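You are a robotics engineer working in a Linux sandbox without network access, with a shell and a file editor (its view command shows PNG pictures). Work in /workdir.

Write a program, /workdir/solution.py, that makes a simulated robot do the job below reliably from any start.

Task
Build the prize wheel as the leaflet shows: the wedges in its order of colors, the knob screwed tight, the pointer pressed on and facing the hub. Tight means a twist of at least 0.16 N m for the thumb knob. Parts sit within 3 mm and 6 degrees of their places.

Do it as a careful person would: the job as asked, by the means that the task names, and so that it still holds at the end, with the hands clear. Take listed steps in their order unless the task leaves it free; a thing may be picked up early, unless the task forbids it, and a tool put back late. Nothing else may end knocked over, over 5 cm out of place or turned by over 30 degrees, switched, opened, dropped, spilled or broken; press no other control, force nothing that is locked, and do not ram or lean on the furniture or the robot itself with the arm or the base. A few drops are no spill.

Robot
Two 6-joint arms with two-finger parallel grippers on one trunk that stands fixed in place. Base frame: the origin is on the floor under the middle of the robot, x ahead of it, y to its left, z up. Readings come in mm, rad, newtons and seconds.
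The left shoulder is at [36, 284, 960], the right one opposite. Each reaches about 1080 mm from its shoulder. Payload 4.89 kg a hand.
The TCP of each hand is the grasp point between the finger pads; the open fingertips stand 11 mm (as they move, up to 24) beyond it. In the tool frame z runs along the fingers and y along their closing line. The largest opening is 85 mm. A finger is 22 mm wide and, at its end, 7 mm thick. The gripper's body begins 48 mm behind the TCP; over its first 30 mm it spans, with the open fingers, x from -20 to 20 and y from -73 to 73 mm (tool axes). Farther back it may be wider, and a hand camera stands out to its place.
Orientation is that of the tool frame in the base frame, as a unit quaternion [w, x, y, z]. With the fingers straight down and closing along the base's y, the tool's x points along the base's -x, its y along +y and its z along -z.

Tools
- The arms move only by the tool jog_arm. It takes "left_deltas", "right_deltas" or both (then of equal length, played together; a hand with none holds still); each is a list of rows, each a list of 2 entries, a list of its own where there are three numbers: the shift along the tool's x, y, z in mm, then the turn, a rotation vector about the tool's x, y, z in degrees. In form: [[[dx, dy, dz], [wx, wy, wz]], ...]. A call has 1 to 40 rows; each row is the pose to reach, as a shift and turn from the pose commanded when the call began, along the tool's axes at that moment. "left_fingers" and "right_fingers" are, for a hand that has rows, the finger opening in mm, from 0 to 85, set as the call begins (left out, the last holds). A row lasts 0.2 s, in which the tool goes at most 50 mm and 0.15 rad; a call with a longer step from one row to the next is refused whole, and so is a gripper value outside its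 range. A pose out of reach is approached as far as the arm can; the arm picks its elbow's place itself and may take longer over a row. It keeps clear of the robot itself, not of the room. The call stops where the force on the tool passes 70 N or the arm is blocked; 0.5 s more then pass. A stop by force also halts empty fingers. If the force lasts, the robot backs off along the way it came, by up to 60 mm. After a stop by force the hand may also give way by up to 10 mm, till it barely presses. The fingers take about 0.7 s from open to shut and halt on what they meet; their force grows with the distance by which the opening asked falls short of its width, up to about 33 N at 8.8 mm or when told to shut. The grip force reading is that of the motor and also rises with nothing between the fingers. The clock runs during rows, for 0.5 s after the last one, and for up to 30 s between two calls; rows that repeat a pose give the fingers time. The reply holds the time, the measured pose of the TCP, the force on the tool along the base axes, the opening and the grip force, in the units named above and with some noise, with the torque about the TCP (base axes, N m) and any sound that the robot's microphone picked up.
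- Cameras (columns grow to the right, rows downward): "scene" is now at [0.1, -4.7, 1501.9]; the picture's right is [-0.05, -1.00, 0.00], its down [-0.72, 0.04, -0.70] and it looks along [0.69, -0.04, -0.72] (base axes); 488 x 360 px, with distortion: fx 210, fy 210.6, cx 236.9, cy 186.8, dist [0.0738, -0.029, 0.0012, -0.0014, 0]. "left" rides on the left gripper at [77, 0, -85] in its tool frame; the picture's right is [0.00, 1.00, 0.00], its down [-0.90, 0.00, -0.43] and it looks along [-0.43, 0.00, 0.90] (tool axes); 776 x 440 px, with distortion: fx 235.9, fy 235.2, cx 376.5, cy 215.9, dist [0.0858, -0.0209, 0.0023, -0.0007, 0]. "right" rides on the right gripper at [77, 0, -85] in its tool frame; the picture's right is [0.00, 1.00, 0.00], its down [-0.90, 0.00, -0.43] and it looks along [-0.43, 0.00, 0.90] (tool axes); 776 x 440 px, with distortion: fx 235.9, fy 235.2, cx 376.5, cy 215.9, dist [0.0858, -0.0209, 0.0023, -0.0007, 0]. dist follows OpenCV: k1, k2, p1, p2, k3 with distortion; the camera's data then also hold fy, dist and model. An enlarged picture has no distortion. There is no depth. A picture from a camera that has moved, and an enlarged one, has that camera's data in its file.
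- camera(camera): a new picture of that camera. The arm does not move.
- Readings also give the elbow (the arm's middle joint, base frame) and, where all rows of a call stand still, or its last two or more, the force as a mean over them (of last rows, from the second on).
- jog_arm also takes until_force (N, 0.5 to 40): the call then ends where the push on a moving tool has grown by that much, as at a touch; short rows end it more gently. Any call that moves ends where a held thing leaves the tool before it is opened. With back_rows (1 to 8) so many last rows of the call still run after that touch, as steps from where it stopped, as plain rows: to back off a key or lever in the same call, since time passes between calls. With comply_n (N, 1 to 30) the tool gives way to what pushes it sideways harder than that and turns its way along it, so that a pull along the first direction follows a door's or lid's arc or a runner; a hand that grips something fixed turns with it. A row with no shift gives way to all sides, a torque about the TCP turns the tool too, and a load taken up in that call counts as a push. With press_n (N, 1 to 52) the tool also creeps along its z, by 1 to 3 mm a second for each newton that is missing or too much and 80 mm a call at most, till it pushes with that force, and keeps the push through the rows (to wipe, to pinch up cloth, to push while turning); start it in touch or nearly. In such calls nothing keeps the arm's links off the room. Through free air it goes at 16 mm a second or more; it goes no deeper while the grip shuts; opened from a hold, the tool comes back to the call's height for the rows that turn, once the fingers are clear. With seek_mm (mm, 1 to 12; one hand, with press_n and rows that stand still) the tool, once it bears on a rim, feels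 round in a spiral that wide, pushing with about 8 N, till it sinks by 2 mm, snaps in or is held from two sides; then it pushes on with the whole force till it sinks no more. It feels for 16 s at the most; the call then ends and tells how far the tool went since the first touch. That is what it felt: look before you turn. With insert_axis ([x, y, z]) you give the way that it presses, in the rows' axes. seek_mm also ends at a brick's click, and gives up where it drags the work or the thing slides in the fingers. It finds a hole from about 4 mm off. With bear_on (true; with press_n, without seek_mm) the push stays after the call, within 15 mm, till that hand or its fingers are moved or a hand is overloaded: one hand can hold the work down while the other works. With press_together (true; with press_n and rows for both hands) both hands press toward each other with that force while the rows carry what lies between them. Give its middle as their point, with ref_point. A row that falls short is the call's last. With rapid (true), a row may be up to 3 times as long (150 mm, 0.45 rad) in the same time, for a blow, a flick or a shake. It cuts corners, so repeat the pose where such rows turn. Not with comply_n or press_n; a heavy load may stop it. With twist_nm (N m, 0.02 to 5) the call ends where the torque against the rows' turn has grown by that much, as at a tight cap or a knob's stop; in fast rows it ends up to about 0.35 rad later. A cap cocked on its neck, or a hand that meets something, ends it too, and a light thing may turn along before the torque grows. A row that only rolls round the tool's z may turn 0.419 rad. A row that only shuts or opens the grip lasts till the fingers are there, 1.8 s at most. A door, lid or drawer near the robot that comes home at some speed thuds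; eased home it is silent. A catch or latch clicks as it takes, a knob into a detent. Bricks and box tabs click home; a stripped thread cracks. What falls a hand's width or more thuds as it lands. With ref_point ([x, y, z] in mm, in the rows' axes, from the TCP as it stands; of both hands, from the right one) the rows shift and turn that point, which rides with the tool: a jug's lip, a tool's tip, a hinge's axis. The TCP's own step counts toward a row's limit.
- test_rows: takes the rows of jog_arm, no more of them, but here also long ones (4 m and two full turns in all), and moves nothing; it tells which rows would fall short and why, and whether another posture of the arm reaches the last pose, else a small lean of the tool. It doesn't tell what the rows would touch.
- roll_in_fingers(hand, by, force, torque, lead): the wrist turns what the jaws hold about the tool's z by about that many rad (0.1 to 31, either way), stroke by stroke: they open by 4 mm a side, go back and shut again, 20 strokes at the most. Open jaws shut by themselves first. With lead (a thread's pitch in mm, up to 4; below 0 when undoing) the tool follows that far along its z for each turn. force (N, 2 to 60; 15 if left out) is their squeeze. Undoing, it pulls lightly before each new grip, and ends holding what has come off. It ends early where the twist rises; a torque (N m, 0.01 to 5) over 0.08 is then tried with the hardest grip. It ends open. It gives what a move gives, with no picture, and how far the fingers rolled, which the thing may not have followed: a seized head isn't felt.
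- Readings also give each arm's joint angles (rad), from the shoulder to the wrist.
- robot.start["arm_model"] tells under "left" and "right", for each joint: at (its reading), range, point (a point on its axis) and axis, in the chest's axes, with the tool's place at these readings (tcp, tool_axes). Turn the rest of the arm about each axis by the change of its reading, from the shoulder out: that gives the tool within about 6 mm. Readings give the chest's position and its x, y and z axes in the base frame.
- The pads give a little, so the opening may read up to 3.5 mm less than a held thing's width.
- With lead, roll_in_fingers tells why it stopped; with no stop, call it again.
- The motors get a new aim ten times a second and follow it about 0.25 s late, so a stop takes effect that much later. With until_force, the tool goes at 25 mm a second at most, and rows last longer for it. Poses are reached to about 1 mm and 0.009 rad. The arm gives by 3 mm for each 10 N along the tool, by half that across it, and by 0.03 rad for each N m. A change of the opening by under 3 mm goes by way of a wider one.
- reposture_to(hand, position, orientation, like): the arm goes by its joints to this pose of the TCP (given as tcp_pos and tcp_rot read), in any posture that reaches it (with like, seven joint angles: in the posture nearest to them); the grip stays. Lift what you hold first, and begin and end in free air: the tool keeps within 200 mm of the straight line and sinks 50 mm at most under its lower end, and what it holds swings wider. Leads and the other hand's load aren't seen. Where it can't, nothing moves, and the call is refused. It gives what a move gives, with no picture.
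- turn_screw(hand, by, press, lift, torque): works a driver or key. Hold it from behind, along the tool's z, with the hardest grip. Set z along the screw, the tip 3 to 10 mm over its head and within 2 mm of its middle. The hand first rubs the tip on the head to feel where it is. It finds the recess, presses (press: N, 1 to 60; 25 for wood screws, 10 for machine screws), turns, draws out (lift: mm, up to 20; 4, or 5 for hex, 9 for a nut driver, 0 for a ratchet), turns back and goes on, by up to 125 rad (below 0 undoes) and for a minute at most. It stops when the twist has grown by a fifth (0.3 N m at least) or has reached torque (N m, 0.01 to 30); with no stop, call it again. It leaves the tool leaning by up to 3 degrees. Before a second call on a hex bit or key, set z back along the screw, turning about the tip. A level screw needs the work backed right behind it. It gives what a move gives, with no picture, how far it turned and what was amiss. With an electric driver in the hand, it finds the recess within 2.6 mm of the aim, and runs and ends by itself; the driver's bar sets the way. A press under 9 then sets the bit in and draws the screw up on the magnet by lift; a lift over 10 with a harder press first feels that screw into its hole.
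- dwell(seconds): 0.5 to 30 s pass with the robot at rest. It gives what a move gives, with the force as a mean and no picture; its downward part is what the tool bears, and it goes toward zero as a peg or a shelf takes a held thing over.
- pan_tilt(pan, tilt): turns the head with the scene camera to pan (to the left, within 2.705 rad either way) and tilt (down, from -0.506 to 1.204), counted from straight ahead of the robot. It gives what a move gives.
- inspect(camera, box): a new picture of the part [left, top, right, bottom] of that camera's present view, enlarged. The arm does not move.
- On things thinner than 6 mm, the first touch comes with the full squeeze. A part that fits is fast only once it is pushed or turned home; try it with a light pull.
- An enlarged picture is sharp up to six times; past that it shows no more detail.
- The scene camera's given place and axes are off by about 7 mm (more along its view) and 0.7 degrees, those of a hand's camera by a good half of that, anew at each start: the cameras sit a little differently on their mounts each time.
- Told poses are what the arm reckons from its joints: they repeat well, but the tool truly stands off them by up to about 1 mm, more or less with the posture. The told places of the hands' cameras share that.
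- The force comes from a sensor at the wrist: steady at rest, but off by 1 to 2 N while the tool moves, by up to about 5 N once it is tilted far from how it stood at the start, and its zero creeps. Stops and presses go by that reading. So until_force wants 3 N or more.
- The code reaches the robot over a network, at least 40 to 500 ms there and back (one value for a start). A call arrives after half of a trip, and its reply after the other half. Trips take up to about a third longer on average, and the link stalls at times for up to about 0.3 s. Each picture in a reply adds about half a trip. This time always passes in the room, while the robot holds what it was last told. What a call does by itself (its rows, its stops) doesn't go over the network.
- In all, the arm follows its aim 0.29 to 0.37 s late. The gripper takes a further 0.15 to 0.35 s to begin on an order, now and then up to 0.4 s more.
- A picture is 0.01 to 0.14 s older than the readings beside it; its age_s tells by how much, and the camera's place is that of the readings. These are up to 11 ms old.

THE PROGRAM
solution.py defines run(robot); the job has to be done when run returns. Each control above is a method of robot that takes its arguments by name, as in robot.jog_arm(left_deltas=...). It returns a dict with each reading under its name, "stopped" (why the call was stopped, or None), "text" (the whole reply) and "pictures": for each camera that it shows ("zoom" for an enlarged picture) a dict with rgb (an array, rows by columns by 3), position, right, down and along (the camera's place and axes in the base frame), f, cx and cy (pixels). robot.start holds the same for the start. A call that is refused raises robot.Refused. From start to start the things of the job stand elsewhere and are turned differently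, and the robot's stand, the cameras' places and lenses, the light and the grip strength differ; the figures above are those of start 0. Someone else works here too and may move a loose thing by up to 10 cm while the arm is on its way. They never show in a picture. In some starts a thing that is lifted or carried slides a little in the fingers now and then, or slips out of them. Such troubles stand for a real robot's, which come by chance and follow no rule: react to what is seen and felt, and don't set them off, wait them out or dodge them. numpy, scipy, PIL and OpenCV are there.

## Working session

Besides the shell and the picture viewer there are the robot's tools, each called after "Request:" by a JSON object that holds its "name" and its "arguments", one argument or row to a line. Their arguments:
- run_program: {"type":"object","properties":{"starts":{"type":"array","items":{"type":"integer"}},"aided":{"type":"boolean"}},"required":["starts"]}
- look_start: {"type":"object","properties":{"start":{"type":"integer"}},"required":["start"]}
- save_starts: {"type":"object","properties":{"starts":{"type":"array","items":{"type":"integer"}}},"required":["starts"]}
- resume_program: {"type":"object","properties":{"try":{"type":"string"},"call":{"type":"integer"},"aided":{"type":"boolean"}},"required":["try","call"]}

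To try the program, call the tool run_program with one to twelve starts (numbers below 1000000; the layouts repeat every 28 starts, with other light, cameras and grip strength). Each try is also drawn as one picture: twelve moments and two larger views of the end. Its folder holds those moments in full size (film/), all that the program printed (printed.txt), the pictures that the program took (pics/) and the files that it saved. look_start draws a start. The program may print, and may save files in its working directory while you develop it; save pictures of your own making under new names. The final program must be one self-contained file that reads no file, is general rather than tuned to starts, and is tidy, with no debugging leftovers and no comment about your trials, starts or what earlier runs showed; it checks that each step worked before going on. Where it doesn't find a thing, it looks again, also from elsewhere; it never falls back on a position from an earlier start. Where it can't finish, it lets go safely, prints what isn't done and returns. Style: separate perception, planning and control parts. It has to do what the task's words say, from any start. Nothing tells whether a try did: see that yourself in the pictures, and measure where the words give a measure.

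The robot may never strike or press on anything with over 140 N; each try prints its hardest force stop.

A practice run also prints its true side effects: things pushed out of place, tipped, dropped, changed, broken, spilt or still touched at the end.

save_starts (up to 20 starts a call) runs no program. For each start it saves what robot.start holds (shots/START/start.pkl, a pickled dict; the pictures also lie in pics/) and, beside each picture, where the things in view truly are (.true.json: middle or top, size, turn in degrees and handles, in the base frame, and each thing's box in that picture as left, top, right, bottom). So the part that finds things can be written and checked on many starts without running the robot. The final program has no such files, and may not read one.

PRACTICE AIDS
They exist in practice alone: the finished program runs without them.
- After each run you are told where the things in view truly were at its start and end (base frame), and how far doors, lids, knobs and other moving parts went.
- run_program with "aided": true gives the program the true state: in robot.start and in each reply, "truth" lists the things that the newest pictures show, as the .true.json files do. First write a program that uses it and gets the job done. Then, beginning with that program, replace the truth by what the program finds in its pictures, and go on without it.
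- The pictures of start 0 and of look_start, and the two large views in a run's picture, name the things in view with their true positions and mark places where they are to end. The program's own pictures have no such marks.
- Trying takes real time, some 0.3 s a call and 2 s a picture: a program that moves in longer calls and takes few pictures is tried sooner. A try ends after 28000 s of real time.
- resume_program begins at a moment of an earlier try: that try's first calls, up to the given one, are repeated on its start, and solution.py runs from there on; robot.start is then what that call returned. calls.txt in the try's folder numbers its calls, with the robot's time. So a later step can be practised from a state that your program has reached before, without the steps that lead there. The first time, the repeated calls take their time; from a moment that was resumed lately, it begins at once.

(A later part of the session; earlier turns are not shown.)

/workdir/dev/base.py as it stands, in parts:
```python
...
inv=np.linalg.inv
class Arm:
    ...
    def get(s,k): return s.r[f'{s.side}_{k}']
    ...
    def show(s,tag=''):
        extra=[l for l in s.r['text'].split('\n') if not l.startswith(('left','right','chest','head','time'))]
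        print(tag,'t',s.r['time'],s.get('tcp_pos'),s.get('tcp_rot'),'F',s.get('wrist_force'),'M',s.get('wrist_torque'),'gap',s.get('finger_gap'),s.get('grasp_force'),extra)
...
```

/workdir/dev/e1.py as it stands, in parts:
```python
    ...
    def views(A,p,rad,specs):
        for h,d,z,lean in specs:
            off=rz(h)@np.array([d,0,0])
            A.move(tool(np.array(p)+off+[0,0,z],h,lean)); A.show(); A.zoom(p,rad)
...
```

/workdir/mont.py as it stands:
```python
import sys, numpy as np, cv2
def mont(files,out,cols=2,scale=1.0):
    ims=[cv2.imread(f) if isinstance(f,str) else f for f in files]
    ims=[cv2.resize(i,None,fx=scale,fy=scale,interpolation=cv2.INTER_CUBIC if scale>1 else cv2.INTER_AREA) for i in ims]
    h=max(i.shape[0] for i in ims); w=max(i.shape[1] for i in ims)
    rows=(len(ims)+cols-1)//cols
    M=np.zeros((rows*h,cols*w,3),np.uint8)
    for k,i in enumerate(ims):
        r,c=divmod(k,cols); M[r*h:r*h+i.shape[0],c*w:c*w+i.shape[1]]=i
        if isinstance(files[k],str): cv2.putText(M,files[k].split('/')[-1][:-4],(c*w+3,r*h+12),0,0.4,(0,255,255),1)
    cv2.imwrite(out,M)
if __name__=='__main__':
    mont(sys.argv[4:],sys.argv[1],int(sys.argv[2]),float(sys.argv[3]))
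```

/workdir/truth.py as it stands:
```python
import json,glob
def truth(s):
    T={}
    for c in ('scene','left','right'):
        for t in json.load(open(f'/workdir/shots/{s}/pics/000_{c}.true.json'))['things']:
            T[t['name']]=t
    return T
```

View /workdir/pics/a.png

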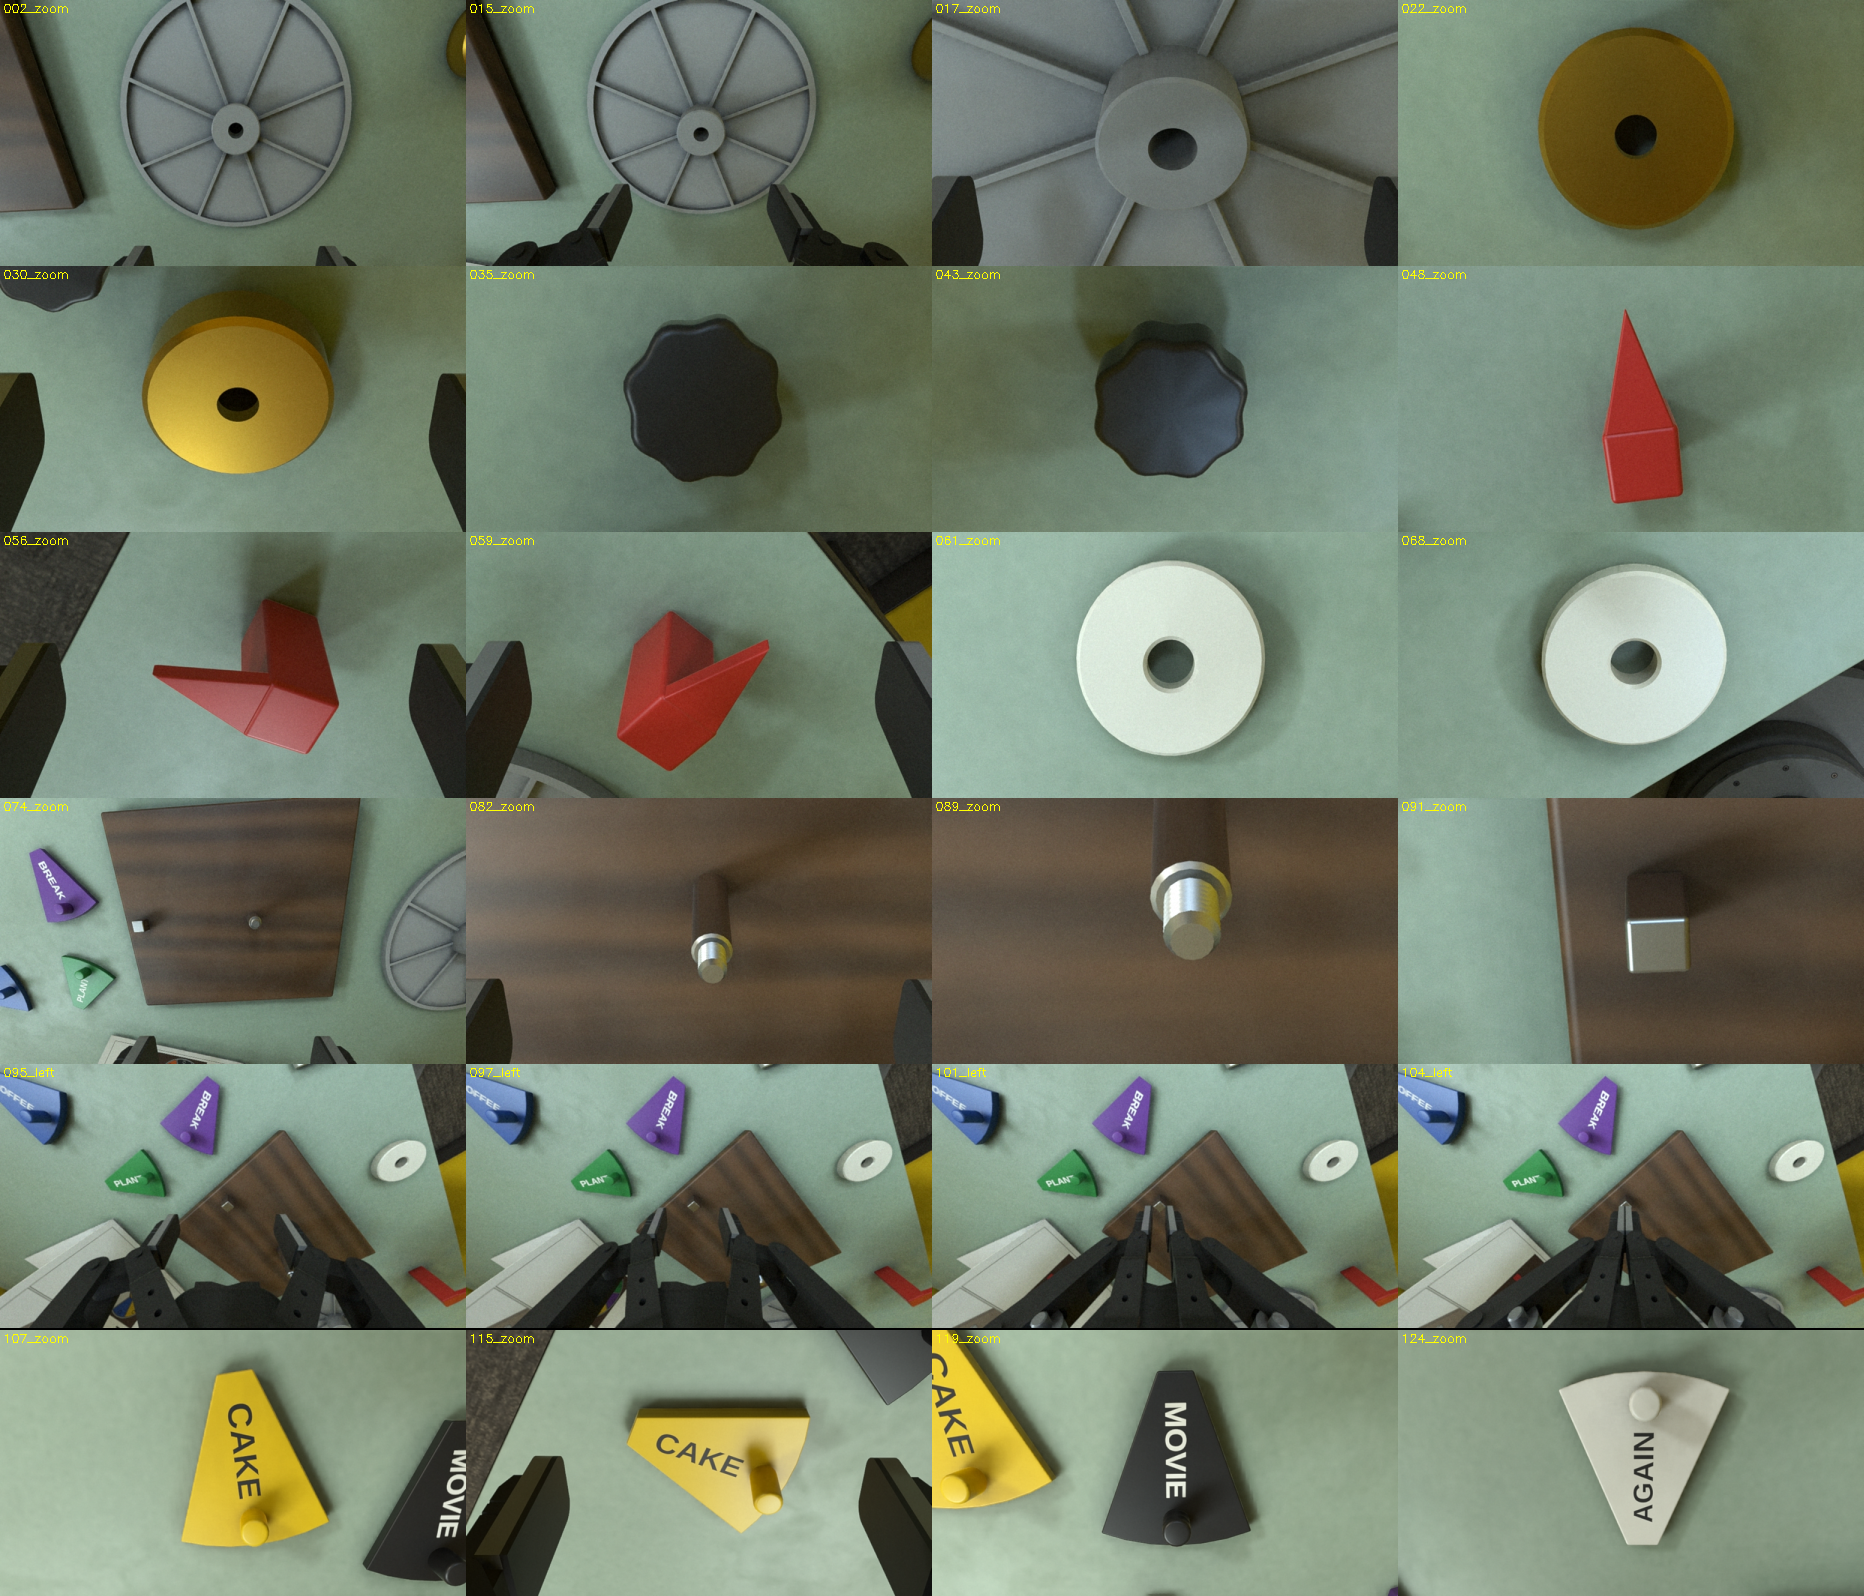

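```bash
mkdir -p /workdir/src; cd /workdir; cat > src/10_geometry.py <<'E'
import itertools
from dataclasses import dataclass

import cv2
import numpy as np
from numpy.linalg import inv, norm
from scipy.optimize import least_squares, linear_sum_assignment
from scipy.spatial.transform import Rotation

# ======================================================================
# Geometry. Poses are 4 x 4 matrices; lengths are in mm, angles in degrees.
# ======================================================================

UP = np.array([0.0, 0.0, 1.0])


def pose(position=(0, 0, 0), rotation=np.eye(3)):
    matrix = np.eye(4)
    matrix[:3, :3], matrix[:3, 3] = rotation, position
    return matrix


def shift(x=0.0, y=0.0, z=0.0):
    return pose((x, y, z))


def turn(x=0.0, y=0.0, z=0.0):
    return pose(rotation=Rotation.from_rotvec([x, y, z], degrees=True).as_matrix())


def motion(step):
    """The pose for six numbers: a shift and a rotation vector."""
    return shift(*step[:3]) @ turn(*step[3:])


def step_of(matrix):
    return np.r_[matrix[:3, 3], Rotation.from_matrix(matrix[:3, :3]).as_rotvec(degrees=True)]


def upright(x, y, z, yaw=0.0):
    return shift(x, y, z) @ turn(z=yaw)


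def apply(matrix, points):
    return np.asarray(points, float) @ matrix[:3, :3].T + matrix[:3, 3]


def bearing(vector):
    return np.degrees(np.arctan2(vector[1], vector[0]))


def direction(angle):
    return np.stack([np.cos(np.radians(angle)), np.sin(np.radians(angle))], axis=-1)


def yaw_of(matrix):
    return bearing(matrix[:2, 0])


def tilt_of(matrix):
    return np.degrees(np.arccos(np.clip(matrix[2, 2], -1, 1)))


def wrap(angle, period=360.0):
    return (angle + period / 2) % period - period / 2


def apart(first, second):
    """Level distance between two poses."""
    return norm(first[:2, 3] - second[:2, 3])


def unit(vectors):
    return vectors / np.maximum(norm(vectors, axis=-1, keepdims=True), 1e-9)


def at_height(points, z):
    return np.c_[points, np.full(len(points), float(z))]


def circle(radius, corners=48):
    return radius * direction(np.arange(corners) * 360 / corners)


def rectangle(length, width):
    return np.array([[1, 1], [-1, 1], [-1, -1], [1, -1]]) * [length / 2, width / 2]


class Shape:
    """Points on the edges of a thing, and convex solids that may hide them.

    An edge row holds a point, the tangent, the normals of the two faces that meet
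    there, the radius of the rounding and a weight. A solid is a list of planes.
    """

    def __init__(self, edges=np.zeros((0, 14)), solids=()):
        self.edges, self.solids = edges, list(solids)

    def __add__(self, other):
        return Shape(np.vstack([self.edges, other.edges]), self.solids + other.solids)

    @property
    def points(self):
        return self.edges[:, :3]

    def moved(self, matrix, weight=1.0):
        edges = self.edges.copy()
        edges[:, :12] = (edges[:, :12].reshape(-1, 3) @ matrix[:3, :3].T).reshape(-1, 12)
        edges[:, :3] += matrix[:3, 3]
        edges[:, 13] *= weight
        return Shape(edges, [planes @ inv(matrix) for planes in self.solids])

    def seen_from(self, eye, screens=()):
        """Points, tangents and weights of the edges that show from the eye."""
        point, tangent, face_a, face_b = (self.edges[:, k:k + 3] for k in (0, 3, 6, 9))
        rounding, weight = self.edges[:, 12], self.edges[:, 13]
        ray = eye - point
        front_a, front_b = (face_a * ray).sum(1) > 0, (face_b * ray).sum(1) > 0
        outline = front_a ^ front_b
        keep = outline | (front_a & front_b & (rounding == 0))
        outward = unit(np.cross(tangent, ray))
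        outward *= np.sign((outward * (face_a + face_b)).sum(1))[:, None]
        point = point + rounding[:, None] * (outward - face_a - face_b)
        index = np.flatnonzero(keep)
        for planes in [*self.solids, *screens]:
            index = index[~crosses(self.points[index], eye, planes)]
        return point[index], tangent[index], (weight * np.where(outline, 1.0, 0.6))[index]


def crosses(points, eye, planes):
    """Which of the sight lines from the points to the eye pass through a convex solid."""
    outside = points @ planes[:, :3].T + planes[:, 3] + 0.05
    rate = (eye - points) @ planes[:, :3].T
    rate[np.abs(rate) < 1e-9] = 1e-9
    at = -outside / rate
    enter = np.where(rate < 0, at, 0.0).max(1, initial=0.0)
    leave = np.where(rate > 0, at, 1.0).min(1, initial=1.0)
    return enter < leave


def sides(polygon):
    """Starts, spans and outward normals of the sides of an anticlockwise polygon."""
    span = np.roll(polygon, -1, axis=0) - polygon
    return polygon, span, unit(span[:, ::-1] * [1, -1])


def loop(polygon, z, facing=1, rounding=0.0, weight=1.0, spacing=2.5):
    """The level edge between a polygon's walls and its top (facing 1) or its foot (-1)."""
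    rows = []
    for start, span, normal in zip(*sides(polygon)):
        count = max(1, round(norm(span) / spacing))
        for share in (np.arange(count) + 0.5) / count:
            rows.append([*(start + share * span), z, *unit(span), 0, *normal, 0,
                         0, 0, facing, rounding, weight])
    return Shape(np.array(rows))


def solid(polygon, low, high):
    start, _, normal = sides(polygon)
    walls = np.c_[at_height(normal, 0), -(normal * start).sum(1)]
    return Shape(solids=[np.vstack([walls, [0, 0, 1, -high], [0, 0, -1, low]])])


def prism(polygon, low, high, rounding=0.0, foot=0.4, spacing=2.5):
    """An upright prism; foot weighs its lower edges, which shadows blur."""
    _, _, normals = sides(polygon)
    corners = [[*corner, z, *UP, *before, 0, *after, 0, max(rounding, 1e-3), foot]
               for corner, before, after in zip(polygon, np.roll(normals, 1, axis=0), normals)
               for z in np.arange(low + 2, high - 1, spacing)]
    return (loop(polygon, high, 1, rounding, 1.0, spacing)
            + loop(polygon, low, -1, rounding, foot, spacing)
            + Shape(np.array(corners).reshape(-1, 14)) + solid(polygon, low, high))


E
cat > src/30_view.py <<'E'
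# ======================================================================
# Perception
# ======================================================================

def sample(image, pixels):
    """Bilinear samples of an image at a two-dimensional array of pixels."""
    return cv2.remap(image, pixels.astype(np.float32), None, cv2.INTER_LINEAR,
                     borderMode=cv2.BORDER_REPLICATE)


def gradients(image, blur):
    smooth = cv2.GaussianBlur(image, (0, 0), blur)
    return (cv2.Sobel(smooth, cv2.CV_32F, 1, 0, scale=1 / 8),
            cv2.Sobel(smooth, cv2.CV_32F, 0, 1, scale=1 / 8))


def told_pose(picture):
    axes = np.column_stack([picture[key] for key in ("right", "down", "along")])
    return pose(picture["position"], Rotation.from_matrix(axes).as_matrix())


class Lens:
    """Maps points in a camera's own frame to pixels."""

    def __init__(self, picture):
        self.focal = np.array([picture["f"], picture.get("fy", picture["f"])])
        self.centre = np.array([picture["cx"], picture["cy"]]) - PIXEL_CENTRE
        self.dist = picture.get("dist", np.zeros(5))
        self.size = np.array(picture["rgb"].shape[1::-1])

    def project(self, points):
        flat = points[..., :2] / np.maximum(points[..., 2:], 1e-3)
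        x, y = np.moveaxis(flat, -1, 0)
        k1, k2, p1, p2, k3 = self.dist
        r2 = np.minimum(x * x + y * y, 1.1 * norm(self.size / 2 / self.focal) ** 2)
        radial = 1 + r2 * (k1 + r2 * (k2 + r2 * k3))
        u, v = np.clip(x, -3, 3), np.clip(y, -3, 3)
        bent = np.stack([x * radial + 2 * p1 * u * v + p2 * (r2 + 2 * u * u),
                         y * radial + 2 * p2 * u * v + p1 * (r2 + 2 * v * v)], axis=-1)
        return bent * self.focal + self.centre

    def covers(self, pixels, margin=2):
        return ((pixels > margin) & (pixels < self.size - 1 - margin)).all(axis=-1)


class View:
    """A picture with its camera. mount corrects the told pose; screens block the view."""

    def __init__(self, picture, mount=np.eye(4), screens=()):
        self.lens, self.told = Lens(picture), told_pose(picture)
        self.mount, self.screens = mount, list(screens)
        self.image = np.asarray(picture["rgb"], np.float32)
        self.slopes = gradients(self.image, 0.8)
        self.grain = max(float(np.median(norm(self.slopes[0], axis=2))), 0.3)

    @property
    def pose(self):
        return self.told @ self.mount

    def project(self, points, mount=None):
        camera = self.pose if mount is None else self.told @ mount
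        return self.lens.project(apply(inv(camera), points))

    def shows(self, points):
        shown = self.lens.covers(self.project(points))
        for planes in self.screens:
            shown &= ~crosses(points, self.pose[:3, 3], planes)
        return shown

    def colours(self, points):
        """The colours at those of the points that show."""
        return sample(self.image, self.project(points)[None])[0][self.shows(points)]


@dataclass
class Matches:
    """Edge points of a shape, paired with edges in a picture."""
    view: View
    points: np.ndarray
    pixels: np.ndarray
    normals: np.ndarray
    weights: np.ndarray
    found: np.ndarray
    px_per_mm: float

    def misses(self, place, mount=None):
        pixels = self.view.project(apply(place, self.points), mount)
        return ((pixels - self.pixels) * self.normals).sum(1)

    def residuals(self, place, scale, mount=None):
        """Misses in pixels, with those far beyond the scale flattened."""
        miss = self.misses(place, mount) / scale
        return self.found * np.sign(miss) * scale * np.sqrt(self.weights * np.log1p(miss ** 2))

    def support(self, place):
        """The share of the shape's edges that the picture confirms."""
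        near = np.abs(self.misses(place)) < max(1.0, 0.5 * self.px_per_mm)
        return (self.weights * (near & self.found)).sum() / max(self.weights.sum(), 12.0)


def match_edges(view, shape, place, reach):
    """Pairs each visible edge point with a strong edge within about reach mm of it."""
    eye = apply(inv(place), view.pose[:3, 3])
    points, tangents, weights = shape.seen_from(eye, [planes @ place for planes in view.screens])
    pixels = view.project(apply(place, points))
    inside = view.lens.covers(pixels, 4)
    points, tangents, weights, pixels = (a[inside] for a in (points, tangents, weights, pixels))
    along = unit(view.project(apply(place, points + 0.1 * tangents)) - pixels)
    normals = along[:, ::-1] * [1, -1]
    px_per_mm = view.lens.focal[0] / norm(eye)
    if len(points) == 0:
        return Matches(view, points, pixels, normals, weights, np.zeros(0, bool), px_per_mm)

    span = max(reach * px_per_mm, 2.0)
    offsets = np.arange(-np.ceil(span) - 0.5, np.ceil(span) + 0.6, 0.5)
    line = pixels[:, None] + offsets[:, None] * normals[:, None]
    slope_x, slope_y = (sum(sample(slope, line + k * along[:, None]) for k in (-1.5, 0, 1.5)) / 3
                        for slope in view.slopes)
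    across, lengthwise = (norm(slope_x * way[:, None, :1] + slope_y * way[:, None, 1:], axis=2)
                          for way in (normals, along))
    before, middle, after = across[:, :-2], across[:, 1:-1], across[:, 2:]
    peak = ((middle >= before) & (middle > after) & (middle > 2 * view.grain)
            & (middle > 1.5 * lengthwise[:, 1:-1]))
    merit = peak * middle ** 0.7 * np.exp(-1.2 * (offsets[1:-1] / span) ** 2)
    best = np.arange(len(points)), merit.argmax(1)
    bend = np.minimum(before[best] - 2 * middle[best] + after[best], -1e-6)
    offset = offsets[1:-1][best[1]] + np.clip(0.25 * (before[best] - after[best]) / bend, -0.5, 0.5)
    return Matches(view, points, pixels + offset[:, None] * normals, normals, weights,
                   merit[best] > 0, px_per_mm)


LYING = np.array([30, 30, 0, 0, 0, 30.0])


def fit(views, shape, guess, spread=LYING, reaches=(3, 2, 1.2, 0.7)):
    """Refines a pose on the edges in the views. Gives the pose and its support.

    spread tells how far the guess may be off, along and about the shape's own axes.
    """
    spread = np.asarray(spread, float)
    free = spread > 0

    def place_for(values):
        step = np.zeros(6)
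        step[free] = values
        return guess @ motion(step)

    def residuals(values, pairings, reach):
        place = place_for(values)
        return np.concatenate([m.residuals(place, max(0.5, 0.3 * reach * m.px_per_mm))
                               for m in pairings] + [2 * values / spread[free]])

    values = np.zeros(free.sum())
    for reach in reaches:
        pairings = [match_edges(view, shape, place_for(values), reach) for view in views]
        values = least_squares(residuals, values, args=(pairings, reach), max_nfev=8).x
    place = place_for(values)
    return place, np.mean([match_edges(view, shape, place, 0.7).support(place) for view in views])


E
cat > dev/util.py <<'E'
import json,glob,cv2,numpy as np,sys
sys.path.insert(0,'/workdir')
from mont import mont
from truth import truth
def load(f):
    f=f[:-4] if f.endswith('.png') else f
    d=json.load(open(f+'.json')); d['rgb']=cv2.imread(f+'.png')[:,:,::-1].copy()
    for k in ('position','right','down','along'): d[k]=np.array(d[k])
    return d
def src(*pre):
    return ''.join(open(f).read() for f in sorted(glob.glob('/workdir/src/*.py')) if not pre or f.split('/')[-1][:2] in pre)
def overlay(G,view,shape,place,img=None,s=2):
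    if img is None: img=cv2.resize(view.image[:,:,::-1].astype(np.uint8),None,fx=s,fy=s,interpolation=cv2.INTER_CUBIC)
    m=G['match_edges'](view,shape,place,0.7)
    if len(m.points):
        px=view.project(G['apply'](place,m.points)); ok=m.found&(np.abs(m.misses(place))<max(1,.5*m.px_per_mm))
        for p,o in zip(px,ok): cv2.circle(img,tuple(np.round(((p+.5)*s-.5)*8).astype(int).tolist()),10,(255,255,0) if o else (255,0,255),-1,cv2.LINE_AA,3)
    return img
E
cat > dev/m0.py <<'E'
from util import *
PIXEL_CENTRE=0.5
exec(src('10','30'))
P='/workdir/runs/006_start0/pics/'
T=truth(0)
def rect(f,name,z,half,res,off=(0,0)):
    v=View(load(P+f)); t=T[name]; M=upright(*t['centre'][:2],740,t['yaw'])
    g=np.arange(-half,half,res); X,Y=np.meshgrid(g+off[0],-g+off[1])
    im=sample(v.image,v.project(apply(M,np.stack([X,Y,np.full_like(X,z)],-1))))[:,:,::-1].astype(np.uint8).copy()
    for k in range(-int(half//10)*10,int(half)+1,10):
        p=int((k+half)/res)
        for j in range(-int(half//10)*10,int(half)+1,10): cv2.circle(im,(p,int((j+half)/res)),2 if (k or j) else 4,(255,0,255),-1)
    return im
ims=[rect('002_zoom','ribbed disc',9,110,110/300),rect('107_zoom','yellow wedge',8,45,45/300),rect('048_zoom','arrow pointer',52,40,40/300),rect('074_zoom','wheel stand',18,135,135/300),rect('035_zoom','thumb knob',26,25,25/300),rect('124_zoom','white wedge',8,45,45/300)]
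mont(ims,'/workdir/pics/a.png',3,1)
E
cd dev; python3 m0.py
```

```text
(no output)
```

View /workdir/pics/a.png

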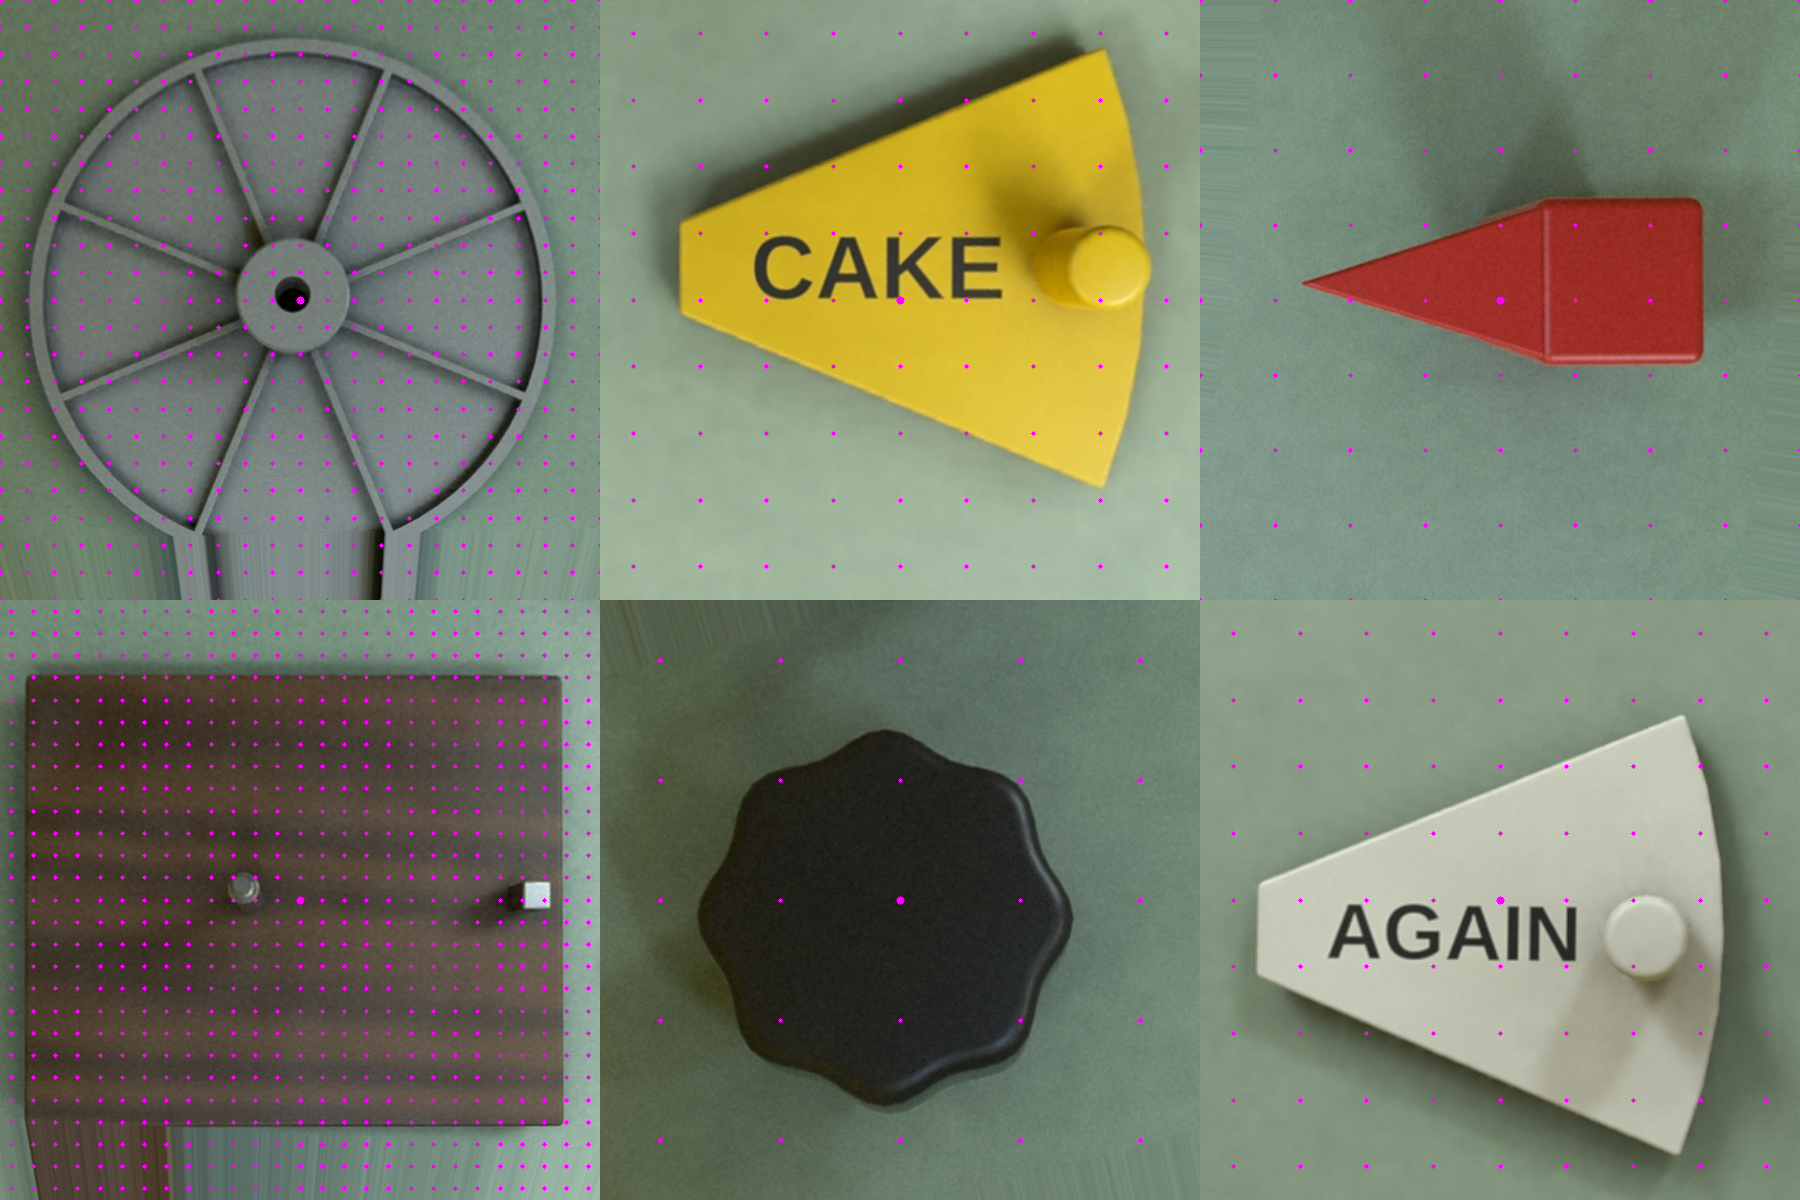

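```bash
cd /workdir/dev; cat > m1.py <<'E'
from util import *
PIXEL_CENTRE=0.5
exec(src('10','30'))
np.set_printoptions(precision=2,suppress=True,linewidth=160)
P='/workdir/runs/006_start0/pics/'
T=truth(0)
def place(n): t=T[n]; return upright(*t['centre'][:2],740,t['yaw'])
def disc(zr=9,ri=95,rw=3,rh=20,hole=6.3,zh=28):
    s=loop(circle(100,96),zr,spacing=9)+loop(circle(ri,96)[::-1],zr,spacing=9)+loop(circle(rh),zh,spacing=9)+solid(circle(rh),4,zh)+loop(circle(hole)[::-1],zh,spacing=9)
    for k in range(8):
        r=loop(rectangle(66,rw),zr,spacing=4); r.edges=r.edges[np.abs(r.edges[:,3])>.5]
        s=s+r.moved(turn(z=22.5+45*k)@shift(58))
    return s
V=[View(load(P+f'{k:03d}_zoom')) for k in (2,5,7,10,12,15,17,20)]
pl=[]
for v in V:
    v.mount=shift(0,0,-8)
    p,s=fit([v],disc(),place('ribbed disc'),[30,30,30,3,3,30],(8,6,4,3,2,1.2,.7)); print(step_of(p),s); pl.append(p)
M=[match_edges(v,disc(),p,.7) for v,p in zip(V,pl)]
for nx in (0,1,3):
    def res(x):
        out=[]
        for m in M:
            f0=m.view.lens.focal.copy(); c0=m.view.lens.centre.copy()
            if nx: m.view.lens.focal=f0*(1+x[10]/100)
            if nx>1: m.view.lens.centre=c0+x[11:13]*f0/236
            out.append(m.residuals(place('ribbed disc')@upright(*x[6:10]),.7,motion(x[:6])))
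            m.view.lens.focal=f0; m.view.lens.centre=c0
        return np.concatenate(out)
    x=np.zeros(10+nx); x[2]=-8
    r=least_squares(res,x); print(r.x,np.sqrt(np.mean(r.fun**2)))
    if nx==0: x0=r.x
for v in V:
    v.mount=motion(x0[:6]); g=place('ribbed disc')@upright(*x0[6:10])
    p,s=fit([v],disc(),g,[30,30,30,3,3,30]); print(step_of(inv(g)@p),s)
mont([overlay(globals(),V[k],disc(),g) for k in (0,6)],'/workdir/pics/a.png',1,.8)
E
python3 m1.py
```

```text
[776.13 231.75 739.38   0.13   0.49 -90.9 ] 0.9720481927710842
[777.38 227.83 739.37  -0.14   0.08 -90.95] 0.9649207111965402
[780.67 229.45 735.02   2.35   1.7  -91.13] 0.7217973231357553
[775.45 232.12 739.55   0.26   0.53 -90.91] 0.9818355640535373
[779.89 233.48 739.09   0.8    0.43 -90.92] 0.9662325132657984
[776.41 231.62 738.9    0.1    0.49 -90.92] 0.9265129682997117
[773.39 233.35 740.22  -0.96   6.12 -90.16] 0.7408637873754154
[778.02 231.87 732.07  -0.38   0.   -90.91] 0.8991416309012875
[ -0.38  -6.69   9.86  -0.27  -0.17  -0.14  -1.59  -0.29 -19.69   0.13] 0.47300732086615443
[ -0.39  -4.49   4.61  -0.23  -0.16  -0.16  -1.59  -0.28 -14.87   0.14   0.47] 0.46924128801679527
[ -0.5   -4.14   3.71  -0.44  -0.17  -0.2   -1.6   -0.28 -14.44   0.2    0.55  -0.24   1.08] 0.46325446823533023
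[0.04 0.1  0.19 0.04 0.19 0.03] 0.9720481927710842
[-0.   -0.06  0.19  0.06  0.23 -0.02] 0.9649207111965402
[ 0.11 -0.04  0.5   0.04  0.3   0.01] 0.9606525911708254
[ 0.   -0.09  0.36  0.09  0.3   0.02] 0.9818355640535373
[-0.13 -0.1   0.07 -0.01  0.27  0.01] 0.9686746987951808
[ 0.05  0.11 -0.15  0.02  0.17  0.01] 0.9265129682997117
[-0.39  3.35 -5.45 -0.04  0.29  0.07] 0.8764769065520944
[-3.71  0.04 -6.86 -0.03  0.03  0.02] 0.9023605150214593
```

View /workdir/pics/a.png

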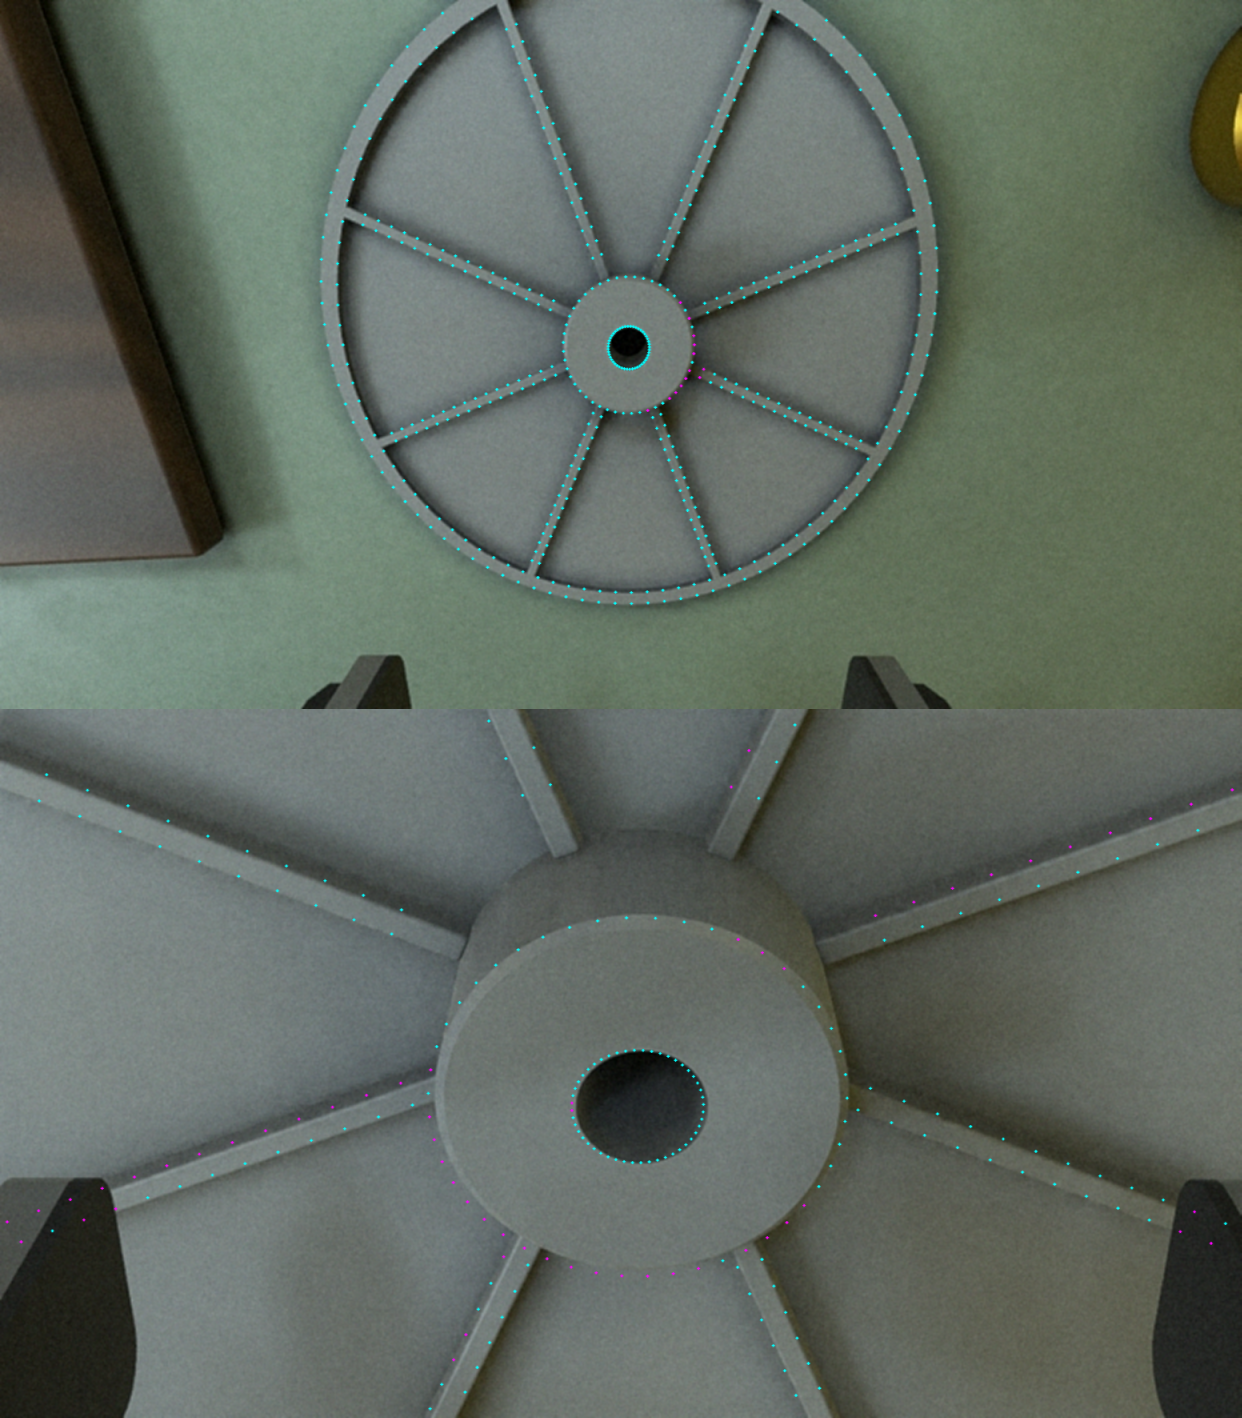

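```bash
cd /workdir/dev; cat > m2.py <<'E'
from util import *
PIXEL_CENTRE=0.5
exec(src('10','30'))
np.set_printoptions(precision=2,suppress=True,linewidth=160)
P='/workdir/runs/006_start0/pics/'
T=truth(0)
def place(n): t=T[n]; return upright(*t['centre'][:2],740,t['yaw'])
def seg(a,b,z,facing=1,n=12,r=0,w=1):
    a,b=np.array(a,float),np.array(b,float); t=unit(b-a); nn=t[::-1]*[1,-1]
    return Shape(np.array([[*(a+s*(b-a)),z,*t,0,*nn,0,0,0,facing,r,w] for s in (np.arange(n)+.5)/n]))
def poly(p,z,facing=1,n=12,r=0,w=1): return sum((seg(a,b,z,facing,n,r,w) for a,b in zip(p,np.roll(p,-1,0))),Shape())
def ring(r,z,facing=1,ro=0,N=48,w=1): return loop(circle(abs(r),N)[::int(np.sign(r))],z,facing,ro,w,spacing=99)
def solve(name,files,fn,par,g,mount,free_mount=False,fixed=()):
    V=[View(load(P+f'{k:03d}_zoom'),motion(mount)) for k in files]
    keys=[k for k in par if k not in fixed]
    x=np.r_[mount,0,0,0,[par[k] for k in keys]]
    sh=lambda x: fn(**{**par,**dict(zip(keys,x[9:]))})
    pl=lambda x: g@upright(x[6],x[7],0,x[8])
    mo=lambda x: motion(x[:6] if free_mount else mount)
    for it,reach in enumerate((1.5,1.5,1,.7,.5,.4)):
        S=sh(x); M=[]; I=[]
        for v in V:
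            v.mount=mo(x); p=pl(x)
            if it==0: p,_=fit([v],S,p,[30,30,10,0,0,30],(6,4,3,2,1))
            m=match_edges(v,S,p,reach); M.append(m)
            S2=Shape(S.edges.copy(),S.solids); S2.edges[:,3:6]*=(1+np.arange(len(S.edges)))[:,None]
            pts,tt,_=S2.seen_from(apply(inv(p),v.pose[:3,3])); idx=np.round(norm(tt,axis=1)).astype(int)-1
            idx=idx[v.lens.covers(v.project(apply(p,pts)),4)]; I.append((idx,m.points-S.points[idx]))
        x0=x.copy()
        def res(x):
            S=sh(x); out=[(x-x0)*.3]
            for m,(i,d) in zip(M,I):
                m.points=S.points[i]+d; out.append(m.residuals(pl(x),max(.7,(.3 if it else 3)*reach*m.px_per_mm),mo(x))/m.px_per_mm*3)
            return np.concatenate(out)
        r=least_squares(res,x,max_nfev=15); x=r.x
    print(name,'mount',x[:6],'pose',x[6:9],{k:round(float(v),2) for k,v in zip(keys,x[9:])},[round(float(match_edges(v,sh(x),pl(x),.7).support(pl(x))),2) for v in V])
    return x,[overlay(globals(),v,sh(x),pl(x),s=1)[:,140:-140] for v in V]
def disc(zr,ri,rw,rh,hole,zh,zf,ro,rc,zc):
    s=ring(ro,zr,N=96)+ring(-ri,zr,N=96)+ring(rh,zh)+solid(circle(rh-.1),4,zh)+ring(-hole,28)+ring(-ri,zf,N=96)+ring(rc,zc)
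    for k in range(8):
        r=seg((25,-rw/2),(90,-rw/2),zr)+seg((90,rw/2),(25,rw/2),zr)+seg((25,-rw/2),(90,-rw/2),zf,-1)+seg((90,rw/2),(25,rw/2),zf,-1)
        s=s+r.moved(turn(z=22.5+45*k))
    s.edges[96*2+96:96*2+192,11]=-1
    return s
ims=[]
x,o=solve('disc',(2,5,7,10,12,15,17,20),disc,dict(zr=9,ri=95,rw=3,rh=20,hole=6.3,zh=27,zf=5,ro=100,rc=19,zc=28),place('ribbed disc'),np.array([-.4,1.8,-7.9,-.27,-.17,-.14]),True); ML=x[:6]; ims+=o[6:7]
def rnd(r,z,rt,zt,hole,zo,zb): return ring(r,z)+ring(rt,zt)+ring(-hole,zo)+ring(r,zb,-1)
x,o=solve('cover',(22,25,28,30,33),rnd,dict(r=29,z=16,rt=27,zt=18,hole=6,zo=18,zb=0),place('hub cover'),ML); ims+=o[3:4]
def col(rh2,**k): return rnd(**k)+ring(-rh2,10)
x,o=solve('collar',(61,64,66,68,71),col,dict(r=25,z=9,rt=24,zt=10,hole=6.4,zo=9,zb=0.5,rh2=7.2),place('glide collar'),ML); ims+=o[4:5]
def knob(r,a,z,zb):
    t=np.arange(64)*360/64; p=direction(t)*(r+a*np.cos(np.radians(8*t)))[:,None]
    return loop(p,z,1,1,spacing=99)+loop(p,zb,-1,1,spacing=99)
x,o=solve('knob',(35,38,40,43,45),knob,dict(r=15.2,a=.8,z=26,zb=12),place('thumb knob'),ML); ims+=o[4:5]
def ptr(w,l,z,tip,zn,zl,wn,zb):
    n=np.array([[-l/2,wn/2],[-tip,0],[-l/2,-wn/2]])
    return poly(rectangle(l,w),z,r=1.5)+poly(rectangle(l,w),zb,-1,r=1.5)+solid(rectangle(l,w),0,z)+solid(n,zl,zn)+sum((seg(n[i],n[i+1],q,f) for i in (0,1) for q,f in ((zn,1),(zl,-1))),Shape())
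x,o=solve('pointer',(48,51,54,56,59),ptr,dict(w=24,l=24,z=52,tip=46,zn=52,zl=46,wn=24,zb=0),place('arrow pointer')@shift(17),ML); ims+=o[3:5]
def stand(l,w,z,ax,zt,rt,zs,rs,px,pw,pz,zb):
    return poly(rectangle(l,w),z,n=40,r=2.5)+poly(rectangle(l,w),zb,-1,n=40,r=2.5)+(ring(rt,zt)+ring(rs,zs)+solid(circle(4),zs,zt-.8)).moved(shift(ax))+poly(rectangle(pw,pw),pz).moved(shift(px))
x,o=solve('stand',(74,77,79,82,84,87,89,91,94),stand,dict(l=250,w=210,z=18,ax=-22,zt=75.5,rt=3.2,zs=62,rs=6,px=107,pw=12,pz=40,zb=0),place('wheel stand'),ML); ims+=[o[0],o[4],o[6],o[7]]
def wedge(xi,R,off,z,px,pr,pz,zb):
    c,s=np.cos(np.radians(22.5)),np.sin(np.radians(22.5)); yi=(xi*s-off)/c; a=22.5-np.degrees(np.arcsin(off/R))
    arc=R*direction(np.linspace(-a,a,17)); S=Shape()
    for q,f in ((z,1),(zb,-1)):
        S=S+seg((xi,yi),(xi,-yi),q,f,8)+seg((xi,-yi),arc[0],q,f,20)+seg(arc[-1],(xi,yi),q,f,20)+sum((seg(arc[i],arc[i+1],q,f,1) for i in range(16)),Shape())
    return S+(ring(pr,pz,ro=1,N=24)+solid(circle(pr),z,pz)).moved(shift(px))
x,o=solve('wedge',(107,110,112,115,117),wedge,dict(xi=23,R=94.3,off=2.2,z=8,px=82,pr=6,pz=26,zb=0),place('yellow wedge')@shift(-58.5),np.array([0,0,-6.,0,0,0]),True); ims+=o[3:5]
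mont(ims,'/workdir/pics/a.png',4,1)
E
time python3 m2.py
```

```text
disc mount [-0.35  1.45 -8.44 -0.37 -0.2  -0.09] pose [-1.56 -0.27  0.07] {'zr': 9.36, 'ri': 95.01, 'rw': 2.84, 'rh': 19.95, 'hole': 6.13, 'zh': 26.25, 'zf': 9.38, 'ro': 100.17, 'rc': 19.95, 'zc': 26.25} [0.99, 0.99, 0.98, 0.99, 0.97, 0.98, 0.91, 0.87]
cover mount [-0.35  1.45 -8.44 -0.37 -0.2  -0.09] pose [ 0.29  1.06 10.56] {'r': 31.36, 'z': 12.98, 'rt': 29.11, 'zt': 15.61, 'hole': 6.33, 'zo': 17.77, 'zb': 4.34} [0.75, 0.74, 0.73, 0.76, 0.81]
collar mount [-0.35  1.45 -8.44 -0.37 -0.2  -0.09] pose [ 0.32 -1.23 -7.1 ] {'r': 25.07, 'z': 8.43, 'rt': 25.07, 'zt': 8.43, 'hole': 6.35, 'zo': 8.49, 'zb': 0.57, 'rh2': 6.48} [0.94, 1.0, 0.93, 0.94, 0.86]
knob mount [-0.35  1.45 -8.44 -0.37 -0.2  -0.09] pose [-0.67 -0.73  0.17] {'r': 15.95, 'a': 0.8, 'z': 24.66, 'zb': 11.82} [0.98, 0.95, 1.0, 1.0, 0.83]
pointer mount [-0.35  1.45 -8.44 -0.37 -0.2  -0.09] pose [0.63 1.51 0.43] {'w': 24.0, 'l': 23.88, 'z': 50.98, 'tip': 45.49, 'zn': 50.77, 'zl': 45.82, 'wn': 21.36, 'zb': -0.05} [0.91, 0.95, 0.91, 0.89, 0.99]
stand mount [-0.35  1.45 -8.44 -0.37 -0.2  -0.09] pose [-1.6   0.51  0.04] {'l': 250.18, 'w': 210.11, 'z': 19.23, 'ax': -19.82, 'zt': 74.98, 'rt': 2.95, 'zs': 62.84, 'rs': 6.0, 'px': 104.34, 'pw': 11.1, 'pz': 39.18, 'zb': 1.25} [0.94, 0.89, 0.97, 0.97, 0.83, 0.89, 0.98, 0.99, 0.97]
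wedge mount [-4.16 -0.64 -5.28 -0.09 -0.18 -0.35] pose [-0.67  0.02  0.19] {'xi': 22.74, 'R': 94.38, 'off': 2.14, 'z': 7.46, 'px': 83.01, 'pr': 5.24, 'pz': 26.59, 'zb': 0.22} [0.97, 0.99, 0.98, 0.95, 0.99]
real	0m39.247s
user	0m54.043s
sys	0m0.200s
```

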